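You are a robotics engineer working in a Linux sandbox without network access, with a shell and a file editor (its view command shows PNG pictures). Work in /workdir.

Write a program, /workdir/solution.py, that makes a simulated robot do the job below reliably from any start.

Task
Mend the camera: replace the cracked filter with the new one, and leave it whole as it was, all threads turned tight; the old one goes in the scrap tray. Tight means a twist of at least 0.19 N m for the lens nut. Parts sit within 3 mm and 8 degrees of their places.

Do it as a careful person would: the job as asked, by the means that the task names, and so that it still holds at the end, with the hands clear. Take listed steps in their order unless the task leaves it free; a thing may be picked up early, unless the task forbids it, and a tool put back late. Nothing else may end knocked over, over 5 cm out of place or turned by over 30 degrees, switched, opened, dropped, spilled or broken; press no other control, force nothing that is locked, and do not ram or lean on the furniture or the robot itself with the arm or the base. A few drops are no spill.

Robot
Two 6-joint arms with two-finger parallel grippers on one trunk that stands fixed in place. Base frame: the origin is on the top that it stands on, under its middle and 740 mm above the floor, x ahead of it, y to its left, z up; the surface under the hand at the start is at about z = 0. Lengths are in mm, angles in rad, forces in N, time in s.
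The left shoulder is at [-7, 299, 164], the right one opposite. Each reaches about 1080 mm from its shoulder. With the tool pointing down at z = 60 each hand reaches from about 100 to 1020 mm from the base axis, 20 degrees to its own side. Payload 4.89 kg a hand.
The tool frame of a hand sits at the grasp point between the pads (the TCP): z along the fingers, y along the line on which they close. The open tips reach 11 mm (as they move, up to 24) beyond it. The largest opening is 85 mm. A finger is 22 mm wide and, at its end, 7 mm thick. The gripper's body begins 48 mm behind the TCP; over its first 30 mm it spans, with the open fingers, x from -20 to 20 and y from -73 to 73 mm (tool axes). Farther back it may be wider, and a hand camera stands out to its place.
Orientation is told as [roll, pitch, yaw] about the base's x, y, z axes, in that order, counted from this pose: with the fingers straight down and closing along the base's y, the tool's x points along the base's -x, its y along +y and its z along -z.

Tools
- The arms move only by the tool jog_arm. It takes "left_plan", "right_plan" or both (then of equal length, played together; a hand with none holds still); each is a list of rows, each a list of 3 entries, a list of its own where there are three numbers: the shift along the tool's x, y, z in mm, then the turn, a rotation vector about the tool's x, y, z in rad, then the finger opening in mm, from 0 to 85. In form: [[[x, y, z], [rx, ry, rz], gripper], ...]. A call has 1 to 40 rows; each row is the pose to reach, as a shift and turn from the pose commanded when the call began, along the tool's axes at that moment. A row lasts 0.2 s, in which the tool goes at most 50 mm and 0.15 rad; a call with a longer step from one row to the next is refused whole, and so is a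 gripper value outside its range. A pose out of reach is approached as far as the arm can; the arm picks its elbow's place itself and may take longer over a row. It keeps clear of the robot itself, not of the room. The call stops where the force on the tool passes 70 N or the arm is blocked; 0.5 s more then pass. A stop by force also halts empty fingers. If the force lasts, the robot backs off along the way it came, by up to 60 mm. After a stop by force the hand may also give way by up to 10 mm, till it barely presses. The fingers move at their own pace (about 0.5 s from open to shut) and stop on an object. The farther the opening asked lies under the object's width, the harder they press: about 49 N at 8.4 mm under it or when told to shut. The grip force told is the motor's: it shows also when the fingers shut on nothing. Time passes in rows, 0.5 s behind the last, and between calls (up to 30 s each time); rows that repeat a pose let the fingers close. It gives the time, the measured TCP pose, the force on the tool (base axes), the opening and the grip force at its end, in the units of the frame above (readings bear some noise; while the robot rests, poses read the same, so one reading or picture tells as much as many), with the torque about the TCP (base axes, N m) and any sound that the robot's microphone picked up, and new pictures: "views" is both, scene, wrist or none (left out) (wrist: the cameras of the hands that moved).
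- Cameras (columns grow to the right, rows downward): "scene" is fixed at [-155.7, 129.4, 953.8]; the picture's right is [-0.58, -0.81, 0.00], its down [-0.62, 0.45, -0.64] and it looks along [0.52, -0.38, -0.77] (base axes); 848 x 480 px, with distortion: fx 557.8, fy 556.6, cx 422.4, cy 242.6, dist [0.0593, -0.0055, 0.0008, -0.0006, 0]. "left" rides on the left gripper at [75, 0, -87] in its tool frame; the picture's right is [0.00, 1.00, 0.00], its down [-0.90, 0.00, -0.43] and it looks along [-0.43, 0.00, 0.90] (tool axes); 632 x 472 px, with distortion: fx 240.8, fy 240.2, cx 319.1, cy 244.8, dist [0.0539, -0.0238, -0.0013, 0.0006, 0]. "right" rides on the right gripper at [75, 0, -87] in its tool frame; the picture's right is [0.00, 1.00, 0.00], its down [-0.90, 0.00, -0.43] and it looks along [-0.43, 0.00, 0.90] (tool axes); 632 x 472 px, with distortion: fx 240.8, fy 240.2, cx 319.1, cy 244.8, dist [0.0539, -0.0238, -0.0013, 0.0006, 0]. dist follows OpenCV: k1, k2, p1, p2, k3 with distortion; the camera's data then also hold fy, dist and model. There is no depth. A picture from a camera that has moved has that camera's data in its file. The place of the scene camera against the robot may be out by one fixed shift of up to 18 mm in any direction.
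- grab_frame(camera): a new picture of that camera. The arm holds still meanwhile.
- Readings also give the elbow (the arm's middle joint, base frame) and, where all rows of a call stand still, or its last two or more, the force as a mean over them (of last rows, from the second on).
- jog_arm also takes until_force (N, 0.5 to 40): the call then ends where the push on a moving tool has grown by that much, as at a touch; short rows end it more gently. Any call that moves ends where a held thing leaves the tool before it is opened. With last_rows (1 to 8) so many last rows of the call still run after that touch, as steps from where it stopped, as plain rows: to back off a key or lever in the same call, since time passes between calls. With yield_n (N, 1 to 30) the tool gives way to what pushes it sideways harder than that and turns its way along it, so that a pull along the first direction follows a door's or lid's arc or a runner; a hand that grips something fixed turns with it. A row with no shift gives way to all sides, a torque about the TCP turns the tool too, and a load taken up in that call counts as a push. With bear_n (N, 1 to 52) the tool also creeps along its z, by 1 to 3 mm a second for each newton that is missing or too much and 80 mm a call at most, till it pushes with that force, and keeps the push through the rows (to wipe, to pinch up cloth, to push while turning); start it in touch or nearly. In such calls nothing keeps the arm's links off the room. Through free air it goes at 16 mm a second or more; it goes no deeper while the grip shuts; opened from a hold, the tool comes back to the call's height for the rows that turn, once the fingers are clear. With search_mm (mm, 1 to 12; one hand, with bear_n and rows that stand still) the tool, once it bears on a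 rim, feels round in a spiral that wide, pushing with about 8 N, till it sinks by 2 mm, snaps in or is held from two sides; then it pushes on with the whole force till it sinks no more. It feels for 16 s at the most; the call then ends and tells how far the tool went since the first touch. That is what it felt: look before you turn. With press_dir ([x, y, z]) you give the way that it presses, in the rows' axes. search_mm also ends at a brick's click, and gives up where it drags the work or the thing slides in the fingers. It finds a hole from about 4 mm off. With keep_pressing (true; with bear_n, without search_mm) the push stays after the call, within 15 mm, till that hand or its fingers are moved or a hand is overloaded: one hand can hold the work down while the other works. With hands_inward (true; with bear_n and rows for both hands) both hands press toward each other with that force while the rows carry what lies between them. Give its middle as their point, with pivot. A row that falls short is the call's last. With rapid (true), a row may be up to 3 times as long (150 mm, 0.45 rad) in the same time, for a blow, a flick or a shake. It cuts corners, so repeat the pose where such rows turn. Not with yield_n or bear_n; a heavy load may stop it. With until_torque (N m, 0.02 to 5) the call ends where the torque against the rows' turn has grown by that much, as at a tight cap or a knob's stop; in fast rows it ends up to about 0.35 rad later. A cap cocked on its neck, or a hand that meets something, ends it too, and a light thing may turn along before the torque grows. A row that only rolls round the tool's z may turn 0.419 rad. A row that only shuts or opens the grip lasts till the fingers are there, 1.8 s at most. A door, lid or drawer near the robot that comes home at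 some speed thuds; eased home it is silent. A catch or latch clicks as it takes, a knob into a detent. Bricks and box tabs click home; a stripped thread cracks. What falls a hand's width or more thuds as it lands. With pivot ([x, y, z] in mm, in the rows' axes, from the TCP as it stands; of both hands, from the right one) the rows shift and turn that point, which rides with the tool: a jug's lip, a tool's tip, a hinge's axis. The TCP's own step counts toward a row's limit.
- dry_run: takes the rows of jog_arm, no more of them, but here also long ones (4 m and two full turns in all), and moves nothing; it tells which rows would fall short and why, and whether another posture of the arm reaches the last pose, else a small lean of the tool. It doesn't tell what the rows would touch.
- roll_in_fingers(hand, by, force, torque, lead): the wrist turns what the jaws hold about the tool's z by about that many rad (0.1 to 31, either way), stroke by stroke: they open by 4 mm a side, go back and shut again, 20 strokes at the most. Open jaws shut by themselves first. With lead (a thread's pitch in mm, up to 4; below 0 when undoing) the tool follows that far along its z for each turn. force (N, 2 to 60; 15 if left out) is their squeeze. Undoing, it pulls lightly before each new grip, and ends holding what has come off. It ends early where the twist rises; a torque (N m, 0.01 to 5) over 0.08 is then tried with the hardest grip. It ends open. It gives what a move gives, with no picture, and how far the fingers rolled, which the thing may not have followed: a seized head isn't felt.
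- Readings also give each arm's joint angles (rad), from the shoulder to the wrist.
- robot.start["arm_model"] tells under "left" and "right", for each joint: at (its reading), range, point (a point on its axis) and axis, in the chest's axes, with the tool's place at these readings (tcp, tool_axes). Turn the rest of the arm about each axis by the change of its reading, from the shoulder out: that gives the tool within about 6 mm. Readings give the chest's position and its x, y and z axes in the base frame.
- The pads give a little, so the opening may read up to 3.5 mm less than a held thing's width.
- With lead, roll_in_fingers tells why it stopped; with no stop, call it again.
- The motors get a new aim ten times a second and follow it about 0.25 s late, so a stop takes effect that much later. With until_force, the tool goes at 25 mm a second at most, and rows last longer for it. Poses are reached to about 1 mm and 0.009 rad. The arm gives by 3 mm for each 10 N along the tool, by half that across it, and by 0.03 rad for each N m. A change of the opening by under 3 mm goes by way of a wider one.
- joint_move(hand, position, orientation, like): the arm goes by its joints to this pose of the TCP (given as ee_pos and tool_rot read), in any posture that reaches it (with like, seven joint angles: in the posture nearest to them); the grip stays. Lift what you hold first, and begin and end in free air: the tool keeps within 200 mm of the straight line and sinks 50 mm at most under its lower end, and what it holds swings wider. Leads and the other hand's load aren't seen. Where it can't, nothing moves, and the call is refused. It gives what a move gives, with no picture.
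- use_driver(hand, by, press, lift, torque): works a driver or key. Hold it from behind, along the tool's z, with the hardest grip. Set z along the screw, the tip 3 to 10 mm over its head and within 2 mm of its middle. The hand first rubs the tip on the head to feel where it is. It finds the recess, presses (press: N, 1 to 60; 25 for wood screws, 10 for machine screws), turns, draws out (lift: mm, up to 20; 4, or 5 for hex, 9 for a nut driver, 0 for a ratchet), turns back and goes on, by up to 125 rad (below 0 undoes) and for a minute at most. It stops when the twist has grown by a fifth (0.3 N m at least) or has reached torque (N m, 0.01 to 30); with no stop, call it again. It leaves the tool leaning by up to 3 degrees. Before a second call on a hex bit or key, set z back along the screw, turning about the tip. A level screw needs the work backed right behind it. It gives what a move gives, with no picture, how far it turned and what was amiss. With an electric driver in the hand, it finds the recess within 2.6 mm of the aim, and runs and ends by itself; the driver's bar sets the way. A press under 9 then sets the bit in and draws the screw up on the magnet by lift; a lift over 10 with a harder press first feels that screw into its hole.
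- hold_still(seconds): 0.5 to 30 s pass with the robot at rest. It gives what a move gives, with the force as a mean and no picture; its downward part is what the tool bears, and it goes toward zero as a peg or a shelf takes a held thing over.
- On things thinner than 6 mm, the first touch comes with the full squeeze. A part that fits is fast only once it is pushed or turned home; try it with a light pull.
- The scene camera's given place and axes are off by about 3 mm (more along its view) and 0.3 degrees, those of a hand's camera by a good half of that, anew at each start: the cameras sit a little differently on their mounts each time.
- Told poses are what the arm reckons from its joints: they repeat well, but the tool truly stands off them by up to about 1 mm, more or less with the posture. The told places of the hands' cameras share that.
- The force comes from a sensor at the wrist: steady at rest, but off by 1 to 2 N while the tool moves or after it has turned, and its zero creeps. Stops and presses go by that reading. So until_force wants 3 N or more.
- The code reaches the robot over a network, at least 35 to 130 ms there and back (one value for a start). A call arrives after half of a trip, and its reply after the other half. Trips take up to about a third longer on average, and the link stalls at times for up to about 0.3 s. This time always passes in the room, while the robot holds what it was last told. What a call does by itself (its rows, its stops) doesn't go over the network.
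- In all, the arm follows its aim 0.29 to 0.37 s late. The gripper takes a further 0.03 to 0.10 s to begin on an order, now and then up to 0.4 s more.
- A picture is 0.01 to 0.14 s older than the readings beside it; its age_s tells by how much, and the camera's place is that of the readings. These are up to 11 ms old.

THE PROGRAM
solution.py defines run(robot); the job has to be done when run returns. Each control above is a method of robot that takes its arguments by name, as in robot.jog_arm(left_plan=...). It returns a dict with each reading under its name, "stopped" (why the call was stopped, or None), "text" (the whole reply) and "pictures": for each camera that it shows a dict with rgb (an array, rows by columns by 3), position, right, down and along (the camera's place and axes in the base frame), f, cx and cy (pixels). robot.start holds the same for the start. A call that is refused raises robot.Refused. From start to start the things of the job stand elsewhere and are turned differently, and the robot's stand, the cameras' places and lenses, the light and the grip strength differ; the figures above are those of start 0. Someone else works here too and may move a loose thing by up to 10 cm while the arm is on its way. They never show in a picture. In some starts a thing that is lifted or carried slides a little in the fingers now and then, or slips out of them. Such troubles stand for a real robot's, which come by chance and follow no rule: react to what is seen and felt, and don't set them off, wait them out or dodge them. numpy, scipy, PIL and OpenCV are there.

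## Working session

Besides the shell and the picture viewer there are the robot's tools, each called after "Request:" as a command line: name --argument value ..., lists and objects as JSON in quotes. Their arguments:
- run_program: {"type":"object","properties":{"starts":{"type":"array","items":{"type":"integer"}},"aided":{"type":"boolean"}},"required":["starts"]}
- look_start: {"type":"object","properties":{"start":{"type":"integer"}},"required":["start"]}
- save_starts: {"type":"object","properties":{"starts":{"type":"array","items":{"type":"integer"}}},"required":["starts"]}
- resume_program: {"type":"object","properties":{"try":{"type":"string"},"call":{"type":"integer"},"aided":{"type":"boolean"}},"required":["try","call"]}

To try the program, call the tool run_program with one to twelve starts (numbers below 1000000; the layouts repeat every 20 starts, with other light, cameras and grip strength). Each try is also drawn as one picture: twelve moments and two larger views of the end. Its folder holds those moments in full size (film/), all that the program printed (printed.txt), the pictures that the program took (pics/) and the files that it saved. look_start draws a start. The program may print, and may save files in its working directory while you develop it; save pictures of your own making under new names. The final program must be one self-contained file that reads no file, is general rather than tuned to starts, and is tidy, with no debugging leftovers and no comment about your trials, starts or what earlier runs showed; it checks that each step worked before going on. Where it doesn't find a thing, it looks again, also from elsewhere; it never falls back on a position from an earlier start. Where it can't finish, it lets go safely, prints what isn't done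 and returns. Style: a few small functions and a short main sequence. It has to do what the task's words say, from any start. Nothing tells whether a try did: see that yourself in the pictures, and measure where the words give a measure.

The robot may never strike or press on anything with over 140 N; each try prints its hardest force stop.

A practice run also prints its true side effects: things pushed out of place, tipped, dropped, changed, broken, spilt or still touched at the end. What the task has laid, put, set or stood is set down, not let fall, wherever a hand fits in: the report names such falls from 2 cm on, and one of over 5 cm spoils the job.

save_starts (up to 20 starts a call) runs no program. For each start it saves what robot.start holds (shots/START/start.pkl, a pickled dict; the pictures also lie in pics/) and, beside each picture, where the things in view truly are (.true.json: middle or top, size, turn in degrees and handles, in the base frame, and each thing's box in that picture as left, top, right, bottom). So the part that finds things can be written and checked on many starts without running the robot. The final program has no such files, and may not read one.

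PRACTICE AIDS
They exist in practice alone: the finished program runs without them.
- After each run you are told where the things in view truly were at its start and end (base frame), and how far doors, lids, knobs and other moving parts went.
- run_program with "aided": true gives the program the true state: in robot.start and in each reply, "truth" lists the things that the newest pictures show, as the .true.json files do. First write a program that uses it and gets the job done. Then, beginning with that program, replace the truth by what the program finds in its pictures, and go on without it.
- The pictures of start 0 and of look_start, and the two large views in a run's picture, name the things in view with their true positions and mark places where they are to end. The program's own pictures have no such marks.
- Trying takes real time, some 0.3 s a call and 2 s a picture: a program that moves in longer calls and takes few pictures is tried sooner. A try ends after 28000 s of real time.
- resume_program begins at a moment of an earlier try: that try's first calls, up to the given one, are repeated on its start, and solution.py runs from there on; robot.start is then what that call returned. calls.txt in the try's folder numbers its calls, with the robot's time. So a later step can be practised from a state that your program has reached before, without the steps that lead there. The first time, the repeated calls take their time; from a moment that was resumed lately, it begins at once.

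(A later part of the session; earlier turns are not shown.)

View /workdir/pics/m1.png

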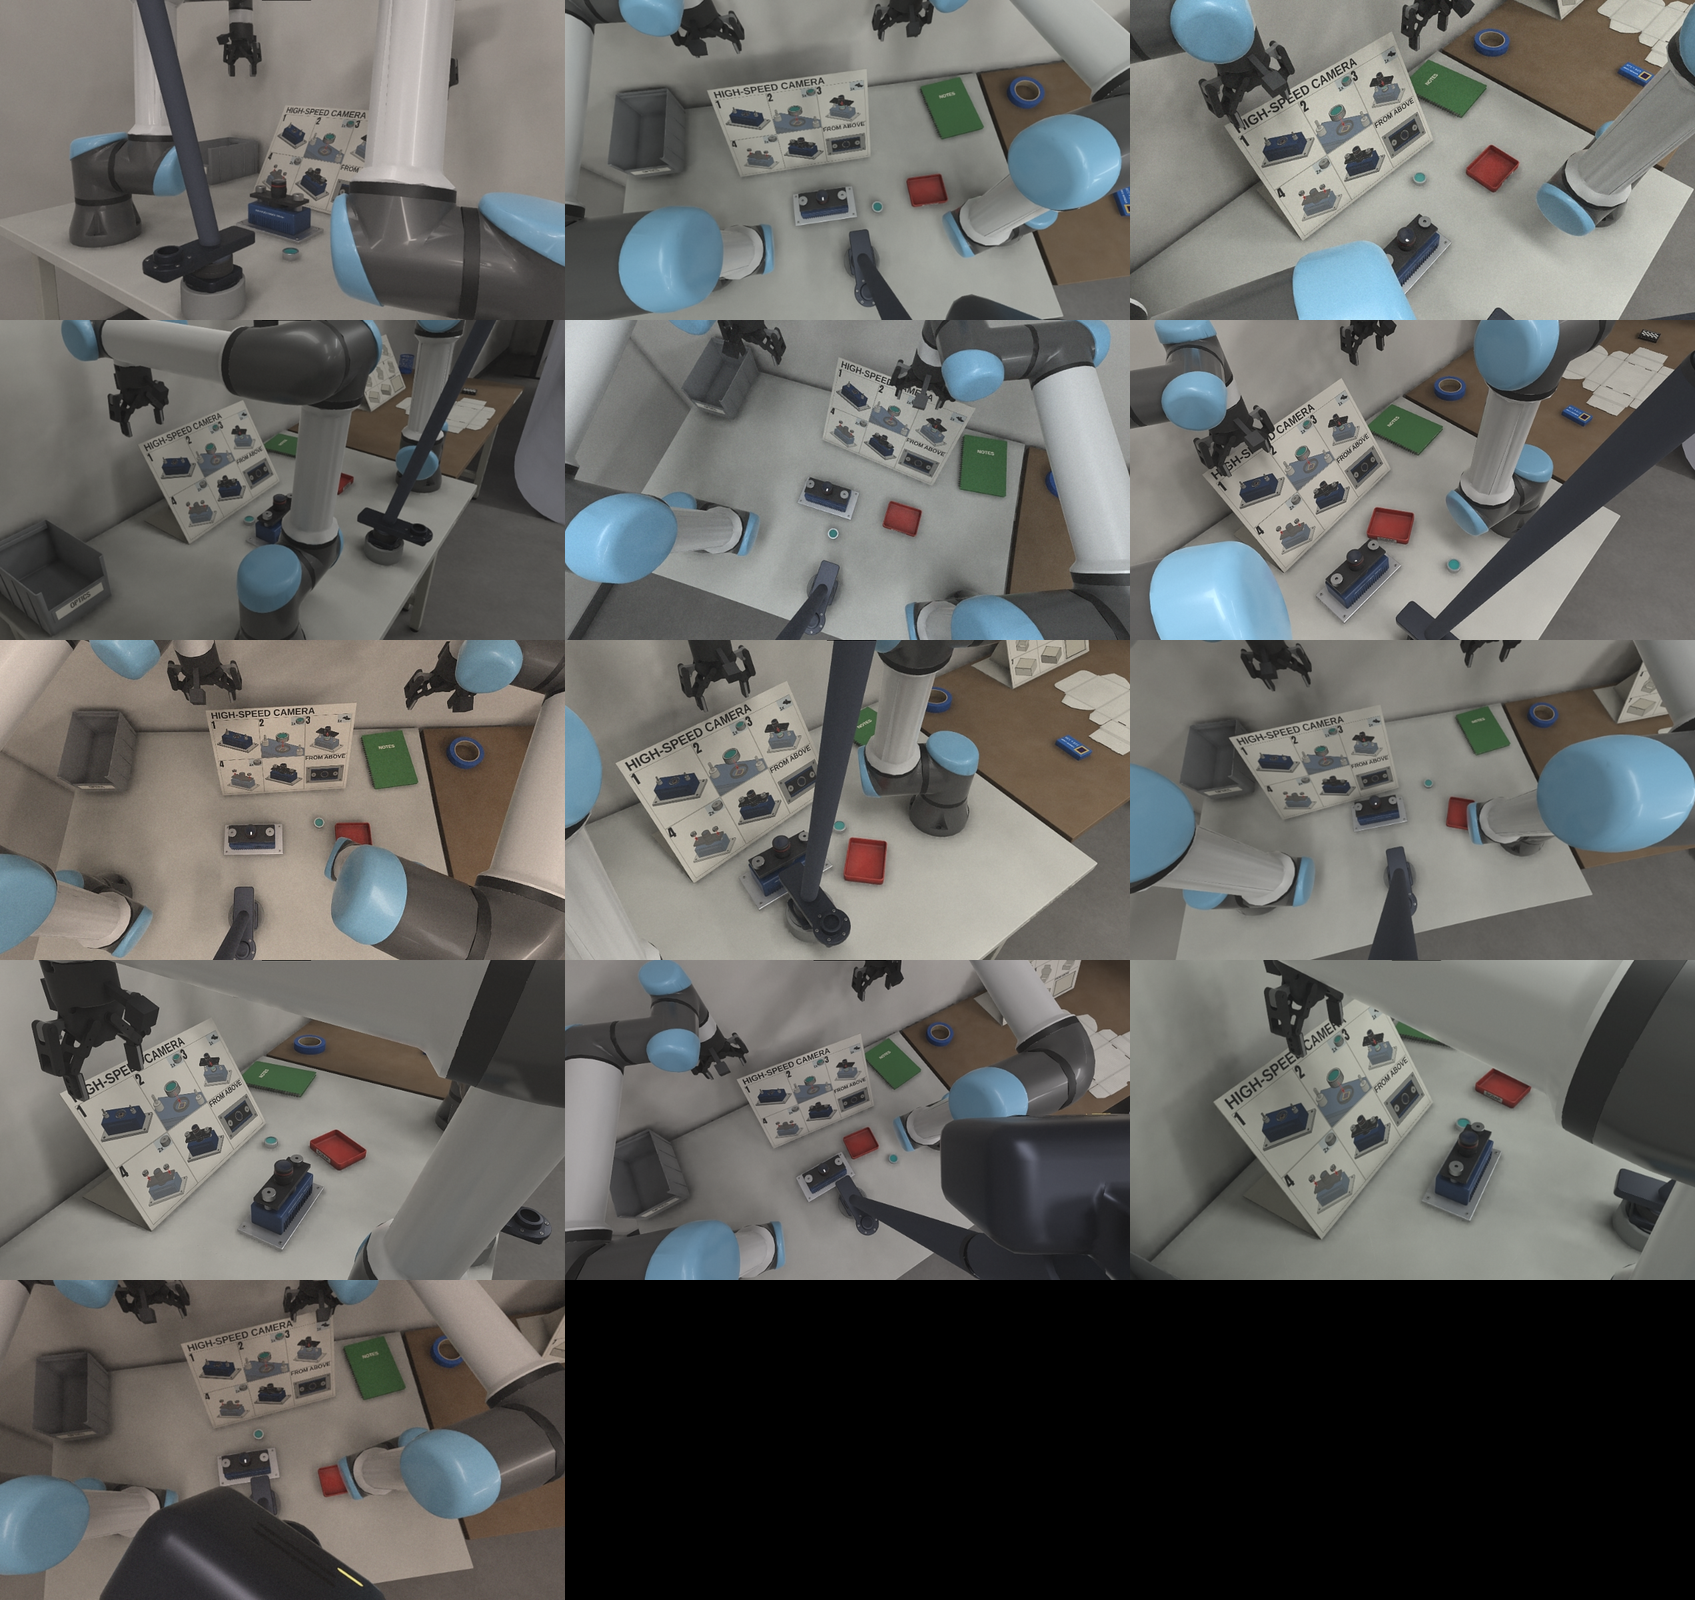

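View /workdir/pics/leaf.png

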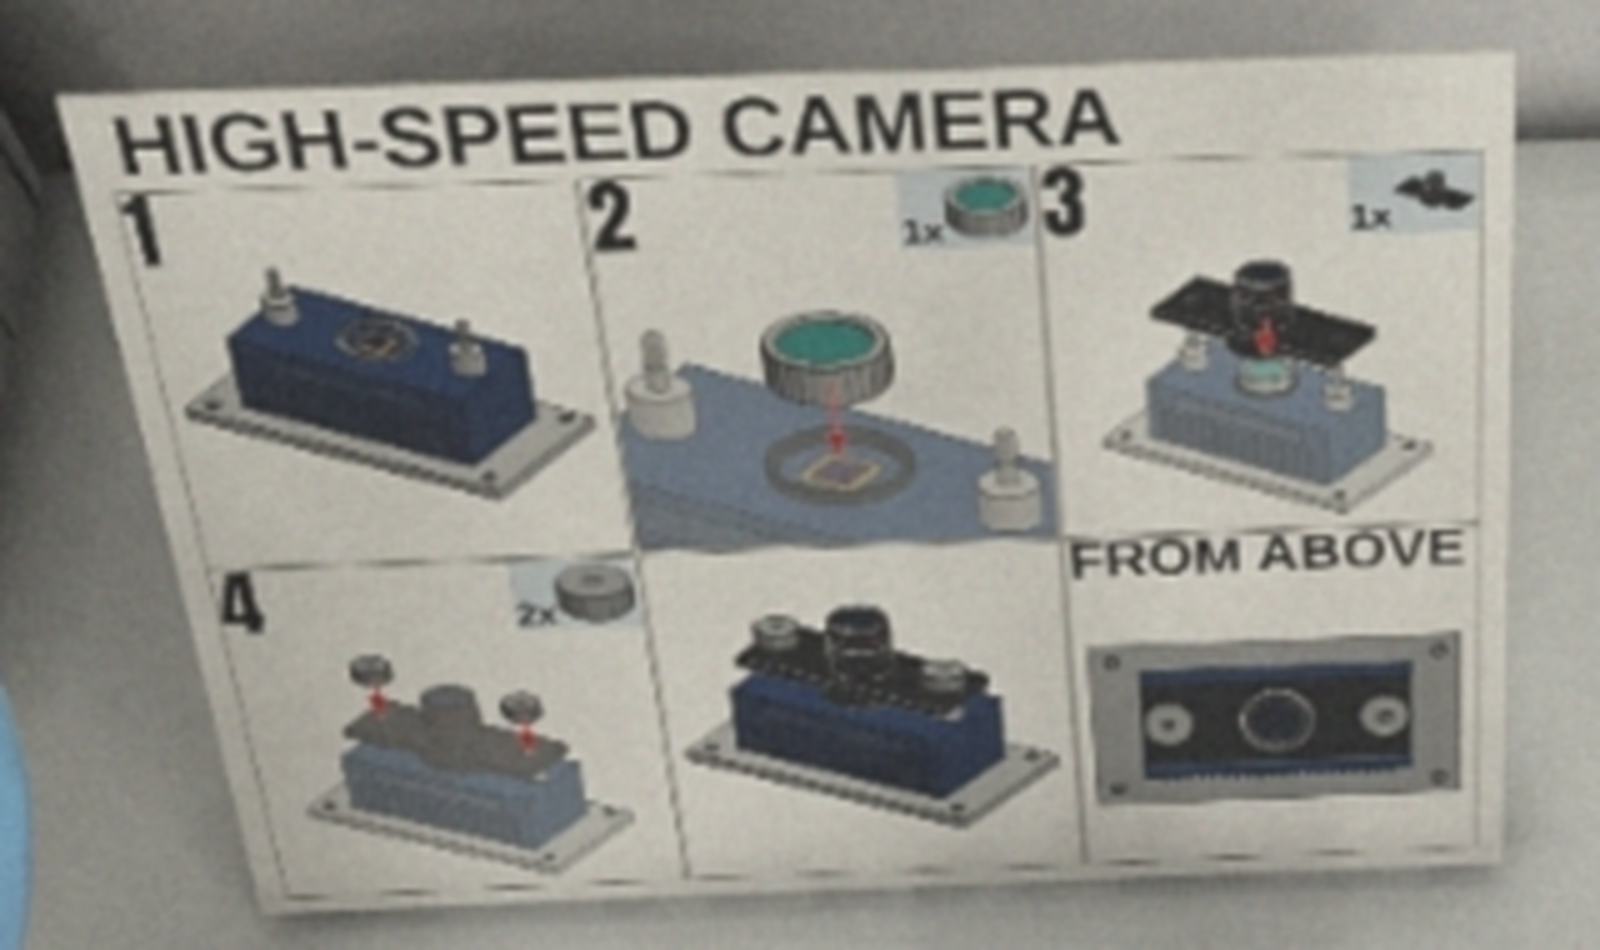

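```bash
mkdir -p /workdir/dev; cd /workdir; cat > dev/lib0.py <<'E'
import numpy as np, cv2, pickle
from scipy.spatial.transform import Rotation as Rot
R0 = np.diag([-1.0, 1.0, -1.0])
def rot_of(rpy): return Rot.from_euler('xyz', rpy).as_matrix() @ R0
def down(yaw): return rot_of([0, 0, yaw])
class Arm:
    def __init__(s, robot, side):
        s.robot, s.side, s.r = robot, side, robot.start
        s.grip = min(85., s.width) if s.r[side+'_finger_force']<3 else 0
    pos = property(lambda s: np.array(s.r[s.side + '_ee_pos'], float))
    rot = property(lambda s: rot_of(s.r[s.side + '_tool_rot']))
    width = property(lambda s: s.r[s.side + '_gripper_width'])
    force = property(lambda s: np.array(s.r[s.side + '_contact_force'], float))
    def show(s, tag):
        r=s.r; k=s.side
        print(tag, 't',r['time_s'], 'p', r[k+'_ee_pos'], 'r', r[k+'_tool_rot'], 'F', r[k+'_contact_force'], 'T', r[k+'_torque'], 'w', r[k+'_gripper_width'], 'g', r[k+'_finger_force'], 'q6', r[k+'_joint angles'][6], 'stop', r['stopped'])
        extra=[l for l in r['text'].split('\n') if not l.startswith(('time_s','left_','right_','chest'))]
        if extra: print('     ', ' | '.join(extra)[:600])
    def jog(s, rows, **kw):
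        s.r = s.robot.jog_arm(**{s.side + '_plan': rows}, **kw); return s.r
    def rows(s, p, R=None, grip=None, step=40., turn=0.14):
        Rn = s.rot
        d = Rn.T @ (np.array(p, float) - s.pos)
        w = Rot.from_matrix(Rn.T @ R).as_rotvec() if R is not None else np.zeros(3)
        if grip is not None: s.grip = grip
        n = int(max(1, np.ceil(np.linalg.norm(d) / step), np.ceil(np.linalg.norm(w) / turn)))
        return [[(d * i / n).tolist(), (w * i / n).tolist(), float(s.grip)] for i in range(1, n + 1)]
    def go(s, p, R=None, grip=None, step=40., **kw):
        return s.jog(s.rows(p, R, grip, step), **kw)
    def fingers(s, g):
        s.grip = g; return s.jog([[[0,0,0],[0,0,0],float(g)]])
    def pic(s): 
        r = s.robot.grab_frame(camera=s.side); return r['pictures'][s.side]
E
cat > dev/e1.py <<'E'
def run(robot):
    R = Arm(robot,'right'); L = Arm(robot,'left')
    print(robot.start.get('truth'))
    L.go([450,380,380]); L.show('L')
    R.r=L.r
    R.go([250,-200,380],down(0)); R.show('a'); R.pic()
    R.go([250,-150,330],down(np.pi/2)); R.show('a'); r=robot.grab_frame(camera='right'); print(r.keys(), r['text'])
    R.go([280,-65,200],down(0)); R.show('b'); R.pic()
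    R.go([280,-65,150],down(0)); R.show('c'); R.pic()
    R.go([280,-121,130],down(0),40); R.show('d'); R.pic()
    # left looks at the right hand
    Rl = Rot.from_euler('x',-np.pi/2*0.9).as_matrix()@down(-np.pi/2)
    rows=L.rows([280,170,200],Rl)
    print(robot.dry_run(left_plan=rows[-1:]))
    R.go([280,-121,130],down(np.pi/2),40); R.show('d'); R.pic()
    R.go([280,-121,102],down(np.pi/2),40,step=10,until_force=5); R.show('e'); R.pic()
    robot.grab_frame(camera='scene')
    R.go([280,-121,85],down(np.pi/2),40,step=2,until_force=4); R.show('touch'); R.pic()
    R.go(R.pos+[0,0,3]); R.show('up')
E
cat dev/lib0.py dev/e1.py > solution.py
```

```text
(no output)
```

Request:
run_program --starts '[0]' --aided true

```text
start 0: the program ran to its end; ended at 23 s after 20 calls; force stops 0; side effects: none; picture: runs/002_start0/film.png
truly, at the start (base frame, mm): new filter middle [175.0, -89.0, 7.0], turned -114.0 degrees; lens block middle [280.0, -65.0, 89.0], turned -90.0 degrees; lens nut middle [280.0, -9.0, 88.0], turned -90.0 degrees; lens nut middle [280.0, -121.0, 88.0], turned -90.0 degrees; scrap tray top [280.0, -385.0, 4.0], turned -90.0 degrees; leaflet middle [545.0, -15.0, 133.0], turned -86.0 degrees; notebook middle [560.0, -535.0, 7.0], turned -83.0 degrees; masking tape middle [575.0, -800.0, 13.0], turned -90.0 degrees
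truly, at the end (base frame, mm): new filter middle [175.0, -89.0, 7.0], turned -114.0 degrees; lens block middle [280.0, -65.0, 89.0], turned -90.0 degrees; lens nut middle [280.0, -9.0, 88.0], turned -90.0 degrees; lens nut middle [280.0, -121.0, 88.0], turned -90.0 degrees; scrap tray top [280.0, -385.0, 4.0], turned -90.0 degrees; leaflet middle [545.0, -15.0, 133.0], turned -86.0 degrees; scrap tray middle [280.0, -385.0, 11.0], turned -90.0 degrees; parts bin middle [570.0, 435.0, 63.0], turned -90.0 degrees
 [279.9, -120.9, 129.4] r [0.0, 0.0, 0.003] F [-0.3, -0.2, 0.0] T [0.04, -0.04, -0.01] w 40.0 g 0.1 q6 0.564 stop None
      right joints allow a turn about the tool's z of: [2.443, -3.491]
{'stopped': None, 'text': 'every row is in reach', 'every row is in reach': '', 'truth': [{'name': 'new filter', 'centre': [175.0, -89.0, 7.0], 'size': [34.0, 34.0, 14.0], 'yaw': -114.0, 'tilt': 0, 'foot_top_z': [0.0, 14.0]}, {'name': 'lens block', 'centre': [280.0, -65.0, 89.0], 'size': [138.0, 52.0, 59.0], 'yaw': -90.0, 'tilt': 0, 'foot_top_z': [59.0, 118.0]}, {'name': 'lens nut', 'centre': [280.0, -9.0, 88.0], 'size': [26.0, 26.0, 15.0], 'yaw': -90.0, 'tilt': 0, 'foot_top_z': [80.0, 95.0]}, {'name': 'lens nut', 'centre': [280.0, -121.0, 88.0], 'size': [26.0, 26.0, 15.0], 'yaw': -90.0, 'tilt': 0, 'foot_top_z': [80.0, 95.0]}, {'name': 'scrap tray', 'top': [280.0, -385.0, 4.0], 'size': [104.0, 84.0], 'yaw': -90.0}, {'name': 'leaflet', 'centre': [545.0, -15.0, 133.0], 'size': [420.0, 193.0, 265.0], 'yaw': -86.0, 'tilt': 0, 'foot_top_z': [0.0, 265.0]}, {'name': 'scrap tray', 'centre': [280.0, -385.0, 11.0], 'size': [110.0, 90.0, 22.0], 'yaw': -90.0, 'tilt': 0, 'foot_top_z': [0.0, 22.0]}, {'name': 'parts bin', 'centre': [570.0, 435.0, 63.0], 'size': [150.0, 235.0, 125.0], 'yaw':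 -90.0, 'tilt': 0, 'foot_top_z': [0.0, 125.0], 'handles': [[456.0, 435.0, 65.0]]}], 'pictures': {}}
d t 18.4 p [279.9, -120.8, 130.4] r [0.0, 0.0, 1.574] F [0.1, -1.3, -3.4] T [0.17, -0.01, -0.04] w 40.0 g 0.0 q6 -1.007 stop None
      right joints allow a turn about the tool's z of: [4.014, -1.92]
e t 20.3 p [280.5, -121.2, 102.6] r [0.0, 0.0, 1.574] F [-1.2, 0.6, 1.8] T [0.04, -0.13, 0.05] w 40.0 g 0.0 q6 -1.007 stop None
      right joints allow a turn about the tool's z of: [4.014, -1.92]
touch t 21.6 p [280.7, -121.5, 102.6] r [0.0, 0.0, 1.574] F [0.4, 0.3, 1.5] T [-0.07, 0.05, 0.0] w 40.0 g 0.1 q6 -1.009 stop stopped in row 2 (right hand): the force on the tool changed by as much as was asked; the commanded pose now lies on the row's line, as far along as the tool got
      right joints allow a turn about the tool's z of: [4.014, -1.92] | stopped in row 2 (right hand): the force on the tool changed by as much as was asked; the commanded pose now lies on the row's line, as far along as the tool got
up t 22.6 p [280.5, -121.2, 105.8] r [0.0, 0.0, 1.574] F [0.1, -0.1, -0.1] T [0.02, 0.0, -0.02] w 40.0 g 0.2 q6 -1.009 stop None
      right joints allow a turn about the tool's z of: [4.014, -1.92]
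```

```bash
cd /workdir; ls runs/002_start0 runs/002_start0/pics; cut -c1-400 runs/002_start0/printed.txt | sed -n 2,30p | grep -v "^left_\|^right_"; cat runs/002_start0/calls.txt | cut -c1-200 | head -8
cat > dev/mont.py <<'E'
import sys,glob
from PIL import Image, ImageDraw
out,cols,scale=sys.argv[1],int(sys.argv[2]),float(sys.argv[3])
fs=sys.argv[4:]
ims=[Image.open(f).convert('RGB') for f in fs]
w=int(632*scale);h=int(472*scale)
rows=(len(ims)+cols-1)//cols
M=Image.new('RGB',(w*cols,h*rows))
for i,im in enumerate(ims):
    s=min(w/im.width,h/im.height)
    t=im.resize((int(im.width*s),int(im.height*s)),Image.LANCZOS)
    ImageDraw.Draw(t).text((2,2),fs[i].replace('runs/','').replace('/pics',''),fill=(255,0,0))
    M.paste(t,(w*(i%cols),h*(i//cols)))
M.save(out)
E
python3 dev/mont.py pics/a.png 3 0.9 $(ls runs/002_start0/pics/*right.png | tail -7 | head -6)
```

```text
runs/002_start0:
calls.txt
film
film.png
pics
printed.txt
solution.py

runs/002_start0/pics:
000_left.json
000_left.png
000_right.json
000_right.png
000_scene.json
000_scene.png
004_right.json
004_right.png
006_right.json
006_right.png
009_right.json
009_right.png
011_right.json
011_right.png
013_right.json
013_right.png
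017_right.json
017_right.png
019_right.json
019_right.png
020_scene.json
020_scene.png
022_right.json
022_right.png
L t 3.0 p [449.6, 379.8, 380.2] r [-0.003, -0.002, 0.0] F [0.6, 0.1, 1.1] T [-0.03, 0.09, 0.01] w 85.3 g 0.0 q6 -0.25 stop None
      left joints allow a turn about the tool's z of: [2.793, -3.316]
a t 6.1 p [249.6, -200.4, 380.0] r [-0.003, -0.003, -0.002] F [-1.0, -0.7, 0.0] T [0.1, -0.14, -0.01] w 85.3 g 0.1 q6 0.384 stop None
      right joints allow a turn about the tool's z of: [2.618, -3.316]
a t 9.3 p [249.8, -149.5, 329.8] r [0.0, 0.0, 1.574] F [-0.4, -1.5, -2.8] T [0.19, -0.09, -0.02] w 85.3 g 0.1 q6 -1.033 stop None
      right joints allow a turn about the tool's z of: [4.014, -1.92]
dict_keys(['stopped', 'text', 'taken', 'truth', 'pictures']) taken
b t 12.6 p [279.8, -64.4, 200.0] r [-0.002, 0.003, 0.002] F [0.4, -0.1, -0.3] T [0.0, 0.05, 0.0] w 85.3 g 0.0 q6 0.689 stop None
      right joints allow a turn about the tool's z of: [2.269, -3.665]
c t 13.8 p [280.3, -65.4, 150.6] r [0.005, 0.0, -0.007] F [-0.6, -0.8, -0.1] T [0.11, -0.08, -0.01] w 85.3 g 0.0 q6 0.691 stop None
      right joints allow a turn about the tool's z of: [2.269, -3.665]
d t 15.1 p [279.9, -120.9, 129.4] r [0.0, 0.0, 0.003] F [-0.3, -0.2, 0.0] T [0.04, -0.04, -0.01] w 40.0 g 0.1 q6 0.564 stop None
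      right joints allow a turn about the tool's z of: [2.443, -3.491]
{'stopped': None, 'text': 'every row is in reach', 'every row is in reach': '', 'truth': [{'name': 'new filter', 'centre': [175.0, -89.0, 7.0], 'size': [34.0, 34.0, 14.0], 'yaw': -114.0, 'tilt': 0, 'foot_top_z': [0.0, 14.0]}, {'name': 'lens block', 'centre': [280.0, -65.0, 89.0], 'size': [138.0, 52.0, 59.0], 'yaw': -90.0, 'tilt': 0, 'foot_top_z': [59.0, 118.0]}, {'name': 'lens nut', 'centre': [280
d t 18.4 p [279.9, -120.8, 130.4] r [0.0, 0.0, 1.574] F [0.1, -1.3, -3.4] T [0.17, -0.01, -0.04] w 40.0 g 0.0 q6 -1.007 stop None
      right joints allow a turn about the tool's z of: [4.014, -1.92]
e t 20.3 p [280.5, -121.2, 102.6] r [0.0, 0.0, 1.574] F [-1.2, 0.6, 1.8] T [0.04, -0.13, 0.05] w 40.0 g 0.0 q6 -1.007 stop None
      right joints allow a turn about the tool's z of: [4.014, -1.92]
touch t 21.6 p [280.7, -121.5, 102.6] r [0.0, 0.0, 1.574] F [0.4, 0.3, 1.5] T [-0.07, 0.05, 0.0] w 40.0 g 0.1 q6 -1.009 stop stopped in row 2 (right hand): the force on the tool changed by as much as was asked; the commanded pose now lies on the row's line, as far along as the tool got
      right joints allow a turn about the tool's z of: [4.014, -1.92] | stopped in row 2 (right hand): the force on the tool changed by as much as was asked; the commanded pose now lies on the row's line, as far along as the tool got
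up t 22.6 p [280.5, -121.2, 105.8] r [0.0, 0.0, 1.574] F [0.1, -0.1, -0.1] T [0.02, 0.0, -0.02] w 40.0 g 0.2 q6 -1.009 stop None
      right joints allow a turn about the tool's z of: [4.014, -1.92]
1 3.0 s jog_arm
2 6.1 s jog_arm
3 6.2 s grab_frame
4 9.3 s jog_arm
5 9.4 s grab_frame
6 12.6 s jog_arm
7 12.7 s grab_frame
8 13.8 s jog_arm
```

View /workdir/pics/a.png

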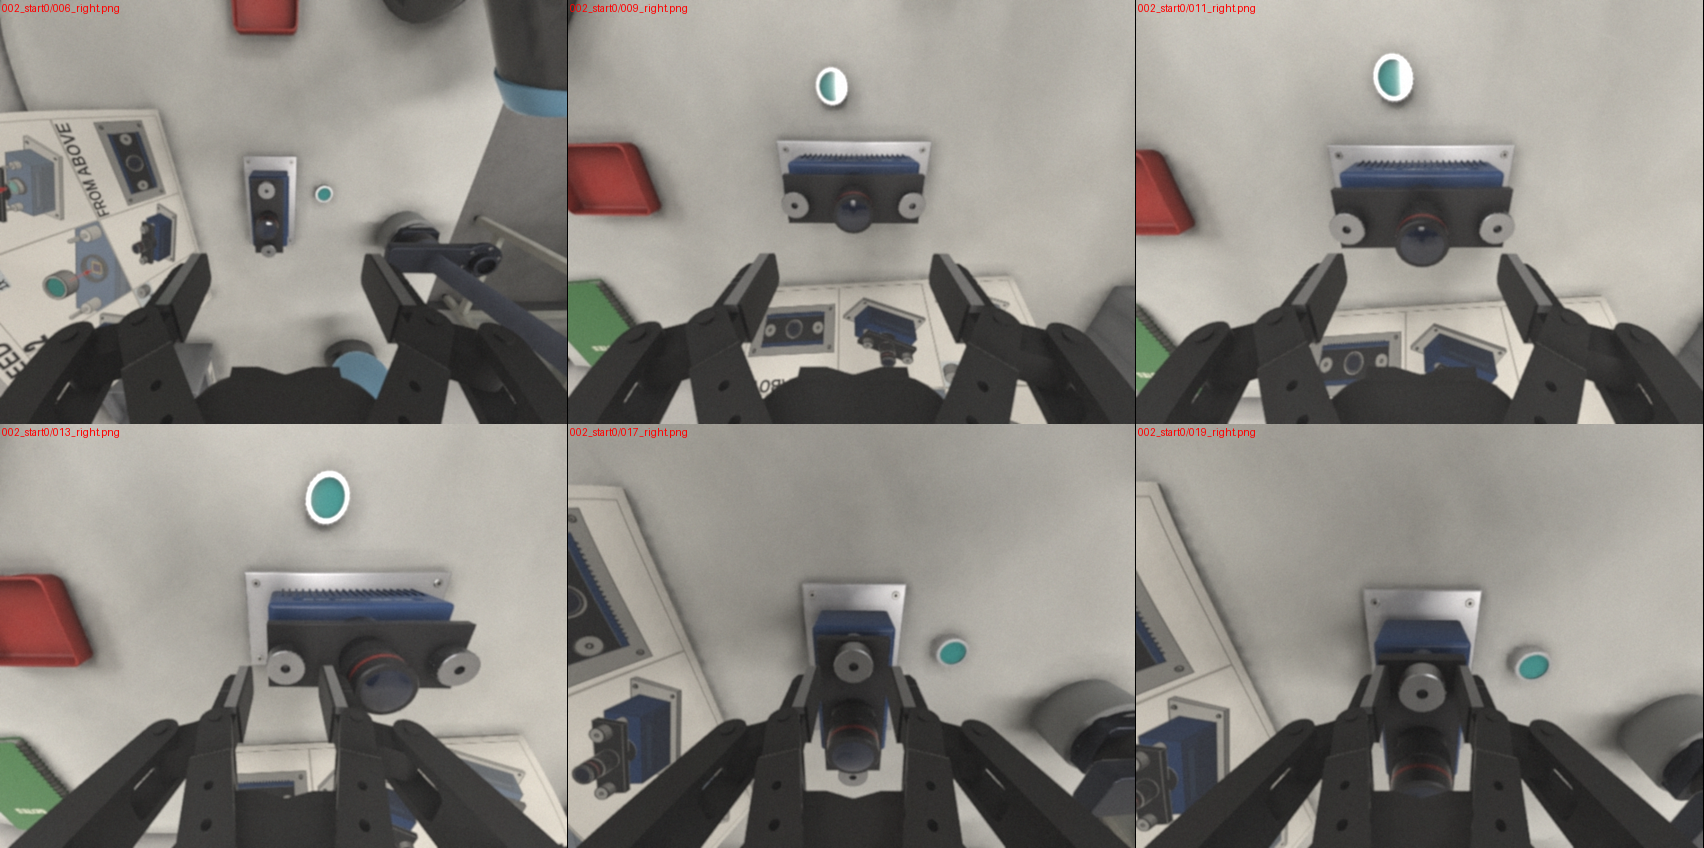

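```bash
cd /workdir; sed -i "s/('time_s','left_','right_','chest')/('time_s','left_','right_','chest','left joints','right joints','stopped')/" dev/lib0.py; cat > dev/e2.py <<'E'
def tr(r, names=('nut',)):
    for t in r.get('truth',[]):
        if any(n in t['name'] for n in names): print('      T',t['name'],t.get('centre'),t.get('yaw'),t.get('tilt'))
def run(robot):
    R = Arm(robot,'right'); L = Arm(robot,'left')
    R.grip=40
    R.go([280,-121,106],down(np.pi/2),36); R.show('at')
    R.fingers(23); R.show('grip'); 
    r=robot.grab_frame(camera='right'); tr(r)
    for i in range(6):
        R.r=robot.roll_in_fingers(hand='right',by=-6.28,force=30,torque=0.6,lead=-1.0); R.show('roll')
        r=robot.grab_frame(camera='right'); tr(r)
        if R.width<27: break
E
cat dev/lib0.py dev/e2.py > solution.py
```

```text
(no output)
```

Request:
resume_program --try "002_start0" --call 20 --aided true

```text
start 0: the program ran to its end; ended at 237 s after 15 calls; force stops 0; side effects: none; picture: runs/003_start0/film.png
truly, at the start (base frame, mm): new filter middle [175.0, -89.0, 7.0], turned -114.0 degrees; lens block middle [280.0, -65.0, 89.0], turned -90.0 degrees; lens nut middle [280.0, -9.0, 88.0], turned -90.0 degrees; lens nut middle [280.0, -121.0, 88.0], turned -90.0 degrees; scrap tray top [280.0, -385.0, 4.0], turned -90.0 degrees; leaflet middle [545.0, -15.0, 133.0], turned -86.0 degrees; notebook middle [560.0, -535.0, 7.0], turned -83.0 degrees; masking tape middle [575.0, -800.0, 13.0], turned -90.0 degrees
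truly, at the end (base frame, mm): new filter middle [175.0, -89.0, 7.0], turned -114.0 degrees; lens block middle [280.0, -65.0, 89.0], turned -90.0 degrees; lens nut middle [280.0, -9.0, 88.0], turned -90.0 degrees; lens nut middle [280.0, -121.0, 94.0], turned -85.0 degrees; scrap tray top [280.0, -385.0, 4.0], turned -90.0 degrees; leaflet middle [545.0, -15.0, 133.0], turned -86.0 degrees; scrap tray middle [280.0, -385.0, 11.0], turned -90.0 degrees; parts bin middle [570.0, 435.0, 63.0], turned -90.0 degrees
at t 24.3 p [279.6, -120.7, 105.7] r [0.0, 0.0, 1.566] F [0.4, -0.2, -0.5] T [0.02, 0.05, -0.01] w 36.0 g 0.1 q6 -0.997 stop None
grip t 25.4 p [280.1, -120.7, 106.0] r [-0.004, 0.0, 1.566] F [2.8, -0.1, 0.9] T [0.0, -0.05, -0.02] w 25.6 g 10.0 q6 -0.997 stop None
      T lens nut [280.0, -9.0, 88.0] -90.0 0
      T lens nut [280.0, -121.0, 88.0] -90.0 0
roll t 59.9 p [280.2, -121.7, 107.0] r [-0.012, -0.005, 1.559] F [0.9, 1.3, 0.7] T [-0.19, 0.13, -0.01] w 38.5 g 0.1 q6 -0.991 stop None
      fingers rolled: -6.283 | strokes: 4
      T lens nut [280.0, -9.0, 88.0] -90.0 0
      T lens nut [280.0, -121.0, 89.0] -90.0 0
roll t 94.9 p [280.3, -120.7, 107.6] r [-0.009, -0.009, 1.553] F [-0.1, 0.9, 1.2] T [-0.12, -0.01, 0.0] w 38.5 g 0.0 q6 -0.988 stop None
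      fingers rolled: -6.283 | strokes: 4
      T lens nut [280.0, -9.0, 88.0] -90.0 0
      T lens nut [280.0, -121.0, 90.0] -90.0 0
roll t 129.8 p [280.4, -121.1, 108.5] r [0.002, -0.009, 1.545] F [0.9, 0.7, 0.5] T [-0.11, 0.13, -0.02] w 38.5 g 0.0 q6 -0.984 stop None
      fingers rolled: -6.283 | strokes: 4
      T lens nut [280.0, -9.0, 88.0] -90.0 0
      T lens nut [280.0, -121.0, 91.0] -91.0 0
roll t 164.8 p [280.6, -121.3, 109.5] r [0.014, -0.015, 1.54] F [-0.2, 0.7, 1.0] T [-0.09, -0.05, -0.02] w 38.5 g 0.1 q6 -0.99 stop None
      fingers rolled: -6.283 | strokes: 4
      T lens nut [280.0, -9.0, 88.0] -90.0 0
      T lens nut [280.0, -121.0, 92.0] -90.0 0
roll t 200.5 p [280.7, -121.3, 110.0] r [0.026, -0.016, 1.533] F [0.3, 0.5, 0.5] T [-0.08, 0.04, -0.01] w 38.2 g 0.1 q6 -0.988 stop None
      fingers rolled: -6.283 | strokes: 4
      T lens nut [280.0, -9.0, 88.0] -90.0 0
      T lens nut [280.0, -121.0, 93.0] -89.0 0
roll t 236.7 p [280.8, -121.4, 111.2] r [0.032, -0.014, 1.525] F [-0.1, 1.0, 0.3] T [-0.12, 0.0, -0.01] w 38.2 g 0.1 q6 -0.981 stop None
      fingers rolled: -6.283 | strokes: 4
      T lens nut [280.0, -9.0, 88.0] -90.0 0
      T lens nut [280.0, -121.0, 94.0] -85.0 0
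```

```bash
cd /workdir; tail -3 runs/003_start0/calls.txt; cat >> dev/lib0.py <<'E'
def tr(r, names=('nut',)):
    for t in r.get('truth',[]):
        if any(n in t['name'] for n in names): print('      T',t['name'],t.get('centre'),t.get('yaw'),t.get('tilt'),t.get('foot_top_z'))
E
cat > dev/e3.py <<'E'
def run(robot):
    R = Arm(robot,'right'); L = Arm(robot,'left')
    R.go([280,-121,112],down(np.pi/2),38); R.show('at')
    R.r=robot.roll_in_fingers(hand='right',by=-31,force=30,lead=-1.0); R.show('roll'); print(R.r.keys())
    r=robot.grab_frame(camera='right'); tr(r)
    if R.width>27:
        R.r=robot.roll_in_fingers(hand='right',by=-31,force=30,lead=-1.0); R.show('roll')
        r=robot.grab_frame(camera='right'); tr(r)
    if R.width>27: return
    R.grip=18
    R.go(R.pos+[0,0,20],step=5,until_force=6); R.show('lift')
    r=robot.grab_frame(camera='right'); tr(r)
    R.go([280,-121,140],down(np.pi/2)); R.show('turn')
    r=robot.grab_frame(camera='right'); tr(r)
    R.go([350,-230,140],down(np.pi/2)); R.show('over')
    R.go([350,-230,35],down(np.pi/2)); R.show('down')
    R.go([350,-230,20],down(np.pi/2),step=2,until_force=4); R.show('touch')
    R.fingers(45); R.show('open')
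    R.go([350,-230,60]); 
    r=robot.grab_frame(camera='right'); tr(r)
    R.go([350,-230,160]); 
    R.go([280,-9,160],grip=38); r=robot.grab_frame(camera='right')
    R.go([280,-9,106],down(0),grip=38); R.show('at2')
    R.r=robot.roll_in_fingers(hand='right',by=-31,force=30,lead=-1.0); R.show('roll')
    r=robot.grab_frame(camera='right'); tr(r)
    for i in range(3):
        if R.width<27: break
        R.r=robot.roll_in_fingers(hand='right',by=-31,force=30,lead=-1.0,torque=0.6); R.show('roll')
        r=robot.grab_frame(camera='right'); tr(r)
    if R.width>27: return
    R.grip=18
    R.go(R.pos+[0,0,20],step=5,until_force=6); R.show('lift')
    R.go([280,-9,160],down(np.pi/2)); R.show('turn')
    R.go([280,-230,160],down(np.pi/2)); R.show('over')
    R.go([280,-230,35],down(np.pi/2)); R.show('down')
    R.go([280,-230,20],down(np.pi/2),step=2,until_force=4); R.show('touch')
    R.fingers(45); R.show('open')
    R.go([280,-230,170]); 
    R.go([280,-65,170],down(0),60);
    r=robot.grab_frame(camera='right'); tr(r)
    R.go([280,-65,115],down(0),60); R.show('at lens')
    R.fingers(26); R.show('grip')
    r=robot.grab_frame(camera='right'); tr(r,['lens','filter'])
    R.go(R.pos+[0,0,45],step=5,until_force=12); R.show('lift')
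    r=robot.grab_frame(camera='right'); tr(r,['lens','filter'])
    r=robot.grab_frame(camera='scene'); tr(r,['lens','filter'])
E
cat dev/lib0.py dev/e3.py > solution.py
```

```text
33 200.5 s grab_frame
34 236.7 s roll_in_fingers
35 236.7 s grab_frame
```

Request:
resume_program --try "003_start0" --call 35 --aided true

```text
start 0: the program ran to its end; ended at 475 s after 38 calls; force stops 0; side effects: cr lens is still touched; picture: runs/004_start0/film.png
truly, at the start (base frame, mm): new filter middle [175.0, -89.0, 7.0], turned -114.0 degrees; lens block middle [280.0, -65.0, 89.0], turned -90.0 degrees; lens nut middle [280.0, -9.0, 88.0], turned -90.0 degrees; lens nut middle [280.0, -121.0, 88.0], turned -90.0 degrees; scrap tray top [280.0, -385.0, 4.0], turned -90.0 degrees; leaflet middle [545.0, -15.0, 133.0], turned -86.0 degrees; notebook middle [560.0, -535.0, 7.0], turned -83.0 degrees; masking tape middle [575.0, -800.0, 13.0], turned -90.0 degrees
truly, at the end (base frame, mm): new filter middle [175.0, -89.0, 7.0], turned -114.0 degrees; lens block middle [280.0, -65.0, 134.0], turned -90.0 degrees; lens nut middle [280.0, -231.0, 8.0], turned 179.0 degrees; lens nut middle [350.0, -230.0, 8.0], turned 97.0 degrees; cracked filter middle [280.0, -65.0, 65.0], turned -90.0 degrees; scrap tray top [280.0, -385.0, 4.0], turned -90.0 degrees; leaflet middle [545.0, -15.0, 133.0], turned -86.0 degrees; scrap tray middle [280.0, -385.0, 11.0], turned -90.0 degrees; parts bin middle [570.0, 435.0, 63.0], turned -90.0 degrees
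ld
      fingers rolled: -9.425 | strokes: 4
      T lens nut [280.0, -9.0, 98.0] -71.0 0 [91.0, 106.0]
      T lens nut [350.0, -230.0, 8.0] 97.0 0 [0.0, 15.0]
lift t 455.0 p [280.0, -9.6, 138.2] r [-0.01, 0.005, -2.793] F [0.8, -0.3, -1.0] T [0.03, 0.11, 0.01] w 25.6 g 30.4 q6 -2.707 stop None
turn t 458.6 p [280.0, -9.1, 159.9] r [-0.004, -0.002, 1.576] F [0.3, -0.5, 0.4] T [0.09, 0.06, 0.0] w 25.6 g 30.1 q6 -0.789 stop None
over t 460.5 p [278.8, -228.9, 159.3] r [0.002, -0.002, 1.571] F [-0.1, -0.4, 0.4] T [0.06, -0.01, 0.01] w 25.6 g 30.1 q6 -1.335 stop None
down t 462.1 p [280.0, -231.3, 35.5] r [0.002, -0.002, 1.571] F [0.5, 0.0, 0.2] T [0.01, 0.07, 0.03] w 25.6 g 30.5 q6 -1.344 stop None
touch t 464.0 p [280.7, -230.7, 26.7] r [-0.003, 0.004, 1.571] F [0.5, -0.6, -0.2] T [0.12, 0.09, -0.01] w 25.6 g 30.5 q6 -1.337 stop stopped in row 7 (right hand): the force on the tool changed by as much as was asked; the commanded pose now lies on the row's line, as far along as the tool got
open t 465.1 p [280.6, -230.7, 26.7] r [-0.003, 0.004, 1.571] F [0.4, -0.4, -0.6] T [0.05, 0.07, -0.01] w 45.7 g 0.0 q6 -1.337 stop None
      T lens nut [280.0, -231.0, 8.0] 179.0 0 [0.0, 15.0]
      T lens nut [350.0, -230.0, 8.0] 97.0 0 [0.0, 15.0]
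at lens t 471.1 p [279.6, -65.1, 115.4] r [0.0, 0.004, 0.002] F [0.3, 1.2, 3.0] T [-0.15, 0.05, 0.02] w 60.5 g 0.1 q6 0.686 stop None
grip t 472.2 p [279.6, -65.3, 115.2] r [0.002, 0.004, 0.002] F [0.1, 1.1, 2.0] T [-0.13, 0.03, 0.01] w 36.0 g 41.4 q6 0.686 stop None
      T new filter [175.0, -89.0, 7.0] -114.0 0 [0.0, 14.0]
      T lens block [280.0, -65.0, 89.0] -90.0 0 [59.0, 118.0]
      T lens nut [280.0, -231.0, 8.0] 179.0 0 [0.0, 15.0]
      T lens nut [350.0, -230.0, 8.0] 97.0 0 [0.0, 15.0]
lift t 474.8 p [279.6, -64.8, 160.1] r [0.0, 0.004, 0.002] F [0.7, 0.2, -2.0] T [-0.02, 0.1, -0.01] w 36.0 g 40.8 q6 0.686 stop None
      T new filter [175.0, -89.0, 7.0] -114.0 0 [0.0, 14.0]
      T lens block [280.0, -65.0, 134.0] -90.0 0 [104.0, 163.0]
      T lens nut [280.0, -231.0, 8.0] 179.0 0 [0.0, 15.0]
      T lens nut [350.0, -230.0, 8.0] 97.0 0 [0.0, 15.0]
      T cracked filter [280.0, -65.0, 65.0] -90.0 0 [58.0, 72.0]
      T new filter [175.0, -89.0, 7.0] -114.0 0 [0.0, 14.0]
      T lens block [280.0, -65.0, 134.0] -90.0 0 [104.0, 163.0]
      T lens nut [280.0, -231.0, 8.0] 179.0 0 [0.0, 15.0]
      T lens nut [350.0, -230.0, 8.0] 97.0 0 [0.0, 15.0]
      T cracked filter [280.0, -65.0, 65.0] -90.0 0 [58.0, 72.0]
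```

```bash
cd /workdir; cut -c1-330 runs/004_start0/printed.txt | grep -v " T lens nut .350" | head -34; tail -2 runs/004_start0/calls.txt; ls runs/004_start0/pics/*.png; python3 dev/mont.py pics/a.png 3 0.9 $(ls runs/004_start0/pics/*.png | sed -n '2p;4p;5p;8p;10p;11p')
```

```text
at t 237.7 p [279.8, -120.5, 112.0] r [-0.003, -0.002, 1.571] F [0.1, 0.4, 0.2] T [-0.05, 0.0, -0.03] w 38.2 g 0.1 q6 -1.002 stop None
roll t 257.2 p [280.3, -120.9, 117.2] r [0.0, -0.002, 3.14] F [0.1, 0.2, -1.6] T [-0.04, 0.0, -0.04] w 25.2 g 49.0 q6 -2.573 stop it has come off its thread and is still held
      fingers rolled: -4.712 | strokes: 3
dict_keys(['stopped', 'text', 'time_s', 'left_ee_pos', 'left_tool_rot', 'left_contact_force', 'left_torque', 'left_gripper_width', 'left_finger_force', 'left_joint angles', 'left_elbow', 'right_ee_pos', 'right_tool_rot', 'right_contact_force', 'right_torque', 'right_gripper_width', 'right_finger_force', 'right_joint angles', 'ri
      T lens nut [280.0, -9.0, 88.0] -90.0 0 [80.0, 95.0]
      T lens nut [280.0, -121.0, 99.0] -173.0 0 [91.0, 106.0]
lift t 258.8 p [280.0, -120.9, 137.5] r [0.0, -0.002, 3.14] F [0.2, 0.3, -0.6] T [-0.03, 0.02, 0.02] w 25.2 g 29.7 q6 -2.573 stop None
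      T lens nut [280.0, -9.0, 88.0] -90.0 0 [80.0, 95.0]
      T lens nut [280.0, -121.0, 119.0] -173.0 0 [111.0, 126.0]
turn t 262.0 p [279.8, -120.9, 140.0] r [-0.002, -0.003, 1.571] F [0.6, 0.5, 1.2] T [-0.06, 0.11, 0.02] w 25.2 g 30.5 q6 -1.004 stop None
      T lens nut [280.0, -9.0, 88.0] -90.0 0 [80.0, 95.0]
      T lens nut [280.0, -121.0, 121.0] 97.0 0 [114.0, 129.0]
over t 263.6 p [350.5, -230.5, 140.0] r [0.003, 0.002, 1.573] F [-0.2, 0.1, 1.5] T [-0.03, -0.01, 0.02] w 25.2 g 30.1 q6 -1.389 stop None
down t 265.0 p [350.1, -229.2, 36.0] r [-0.002, 0.002, 1.573] F [-0.5, 0.4, 1.6] T [-0.04, -0.05, 0.04] w 25.2 g 30.5 q6 -1.386 stop None
touch t 267.1 p [350.3, -230.0, 26.1] r [-0.002, 0.002, 1.573] F [1.2, 0.7, 0.4] T [-0.12, 0.12, -0.02] w 25.2 g 29.9 q6 -1.388 stop stopped in row 8 (right hand): the force on the tool changed by as much as was asked; the commanded pose now lies on the row's line, as far along as the tool got
open t 268.2 p [350.3, -230.0, 26.1] r [-0.002, 0.002, 1.573] F [0.5, 0.3, 0.2] T [-0.04, 0.06, -0.02] w 45.4 g 0.0 q6 -1.388 stop None
      T lens nut [280.0, -9.0, 88.0] -90.0 0 [80.0, 95.0]
at2 t 275.8 p [280.8, -8.9, 106.0] r [0.0, 0.002, 0.004] F [1.3, 1.8, 3.3] T [-0.24, 0.18, 0.01] w 38.5 g 0.0 q6 0.782 stop None
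roll t 343.8 p [280.1, -9.1, 108.4] r [0.01, -0.006, -2.791] F [0.7, -0.1, -0.4] T [0.01, 0.08, -0.01] w 38.5 g 0.1 q6 -2.702 stop None
      fingers rolled: -16.057 | strokes: 6
      T lens nut [280.0, -9.0, 90.0] 110.0 0 [83.0, 98.0]
roll t 406.7 p [280.7, -9.1, 111.3] r [0.002, 0.005, -2.793] F [1.1, -0.3, -1.6] T [0.04, 0.13, -0.01] w 38.5 g 0.1 q6 -2.702 stop None
      fingers rolled: -12.566 | strokes: 5
      T lens nut [280.0, -9.0, 92.0] 109.0 0 [85.0, 100.0]
roll t 453.2 p [280.3, -9.1, 117.3] r [-0.01, 0.005, -2.793] F [0.6, 0.6, -1.5] T [-0.1, 0.09, -0.02] w 25.6 g 48.2 q6 -2.707 stop it has come off its thread and is still held
      fingers rolled: -9.425 | strokes: 4
      T lens nut [280.0, -9.0, 98.0] -71.0 0 [91.0, 106.0]
lift t 455.0 p [280.0, -9.6, 138.2] r [-0.01, 0.005, -2.793] F [0.8, -0.3, -1.0] T [0.03, 0.11, 0.01] w 25.6 g 30.4 q6 -2.707 stop None
turn t 458.6 p [280.0, -9.1, 159.9] r [-0.004, -0.002, 1.576] F [0.3, -0.5, 0.4] T [0.09, 0.06, 0.0] w 25.6 g 30.1 q6 -0.789 stop None
over t 460.5 p [278.8, -228.9, 159.3] r [0.002, -0.002, 1.571] F [-0.1, -0.4, 0.4] T [0.06, -0.01, 0.01] w 25.6 g 30.1 q6 -1.335 stop None
down t 462.1 p [280.0, -231.3, 35.5] r [0.002, -0.002, 1.571] F [0.5, 0.0, 0.2] T [0.01, 0.07, 0.03] w 25.6 g 30.5 q6 -1.344 stop None
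touch t 464.0 p [280.7, -230.7, 26.7] r [-0.003, 0.004, 1.571] F [0.5, -0.6, -0.2] T [0.12, 0.09, -0.01] w 25.6 g 30.5 q6 -1.337 stop stopped in row 7 (right hand): the force on the tool changed by as much as was asked; the commanded pose now lies on the row's line, as far along as the tool got
open t 465.1 p [280.6, -230.7, 26.7] r [-0.003, 0.004, 1.571] F [0.4, -0.4, -0.6] T [0.05, 0.07, -0.01] w 45.7 g 0.0 q6 -1.337 stop None
      T lens nut [280.0, -231.0, 8.0] 179.0 0 [0.0, 15.0]
72 474.9 s grab_frame
73 475.0 s grab_frame
runs/004_start0/pics/047_right.png
runs/004_start0/pics/051_right.png
runs/004_start0/pics/053_right.png
runs/004_start0/pics/055_right.png
runs/004_start0/pics/061_right.png
runs/004_start0/pics/065_right.png
runs/004_start0/pics/069_right.png
runs/004_start0/pics/072_right.png
runs/004_start0/pics/075_right.png
runs/004_start0/pics/084_right.png
runs/004_start0/pics/087_right.png
runs/004_start0/pics/089_right.png
runs/004_start0/pics/090_scene.png
```

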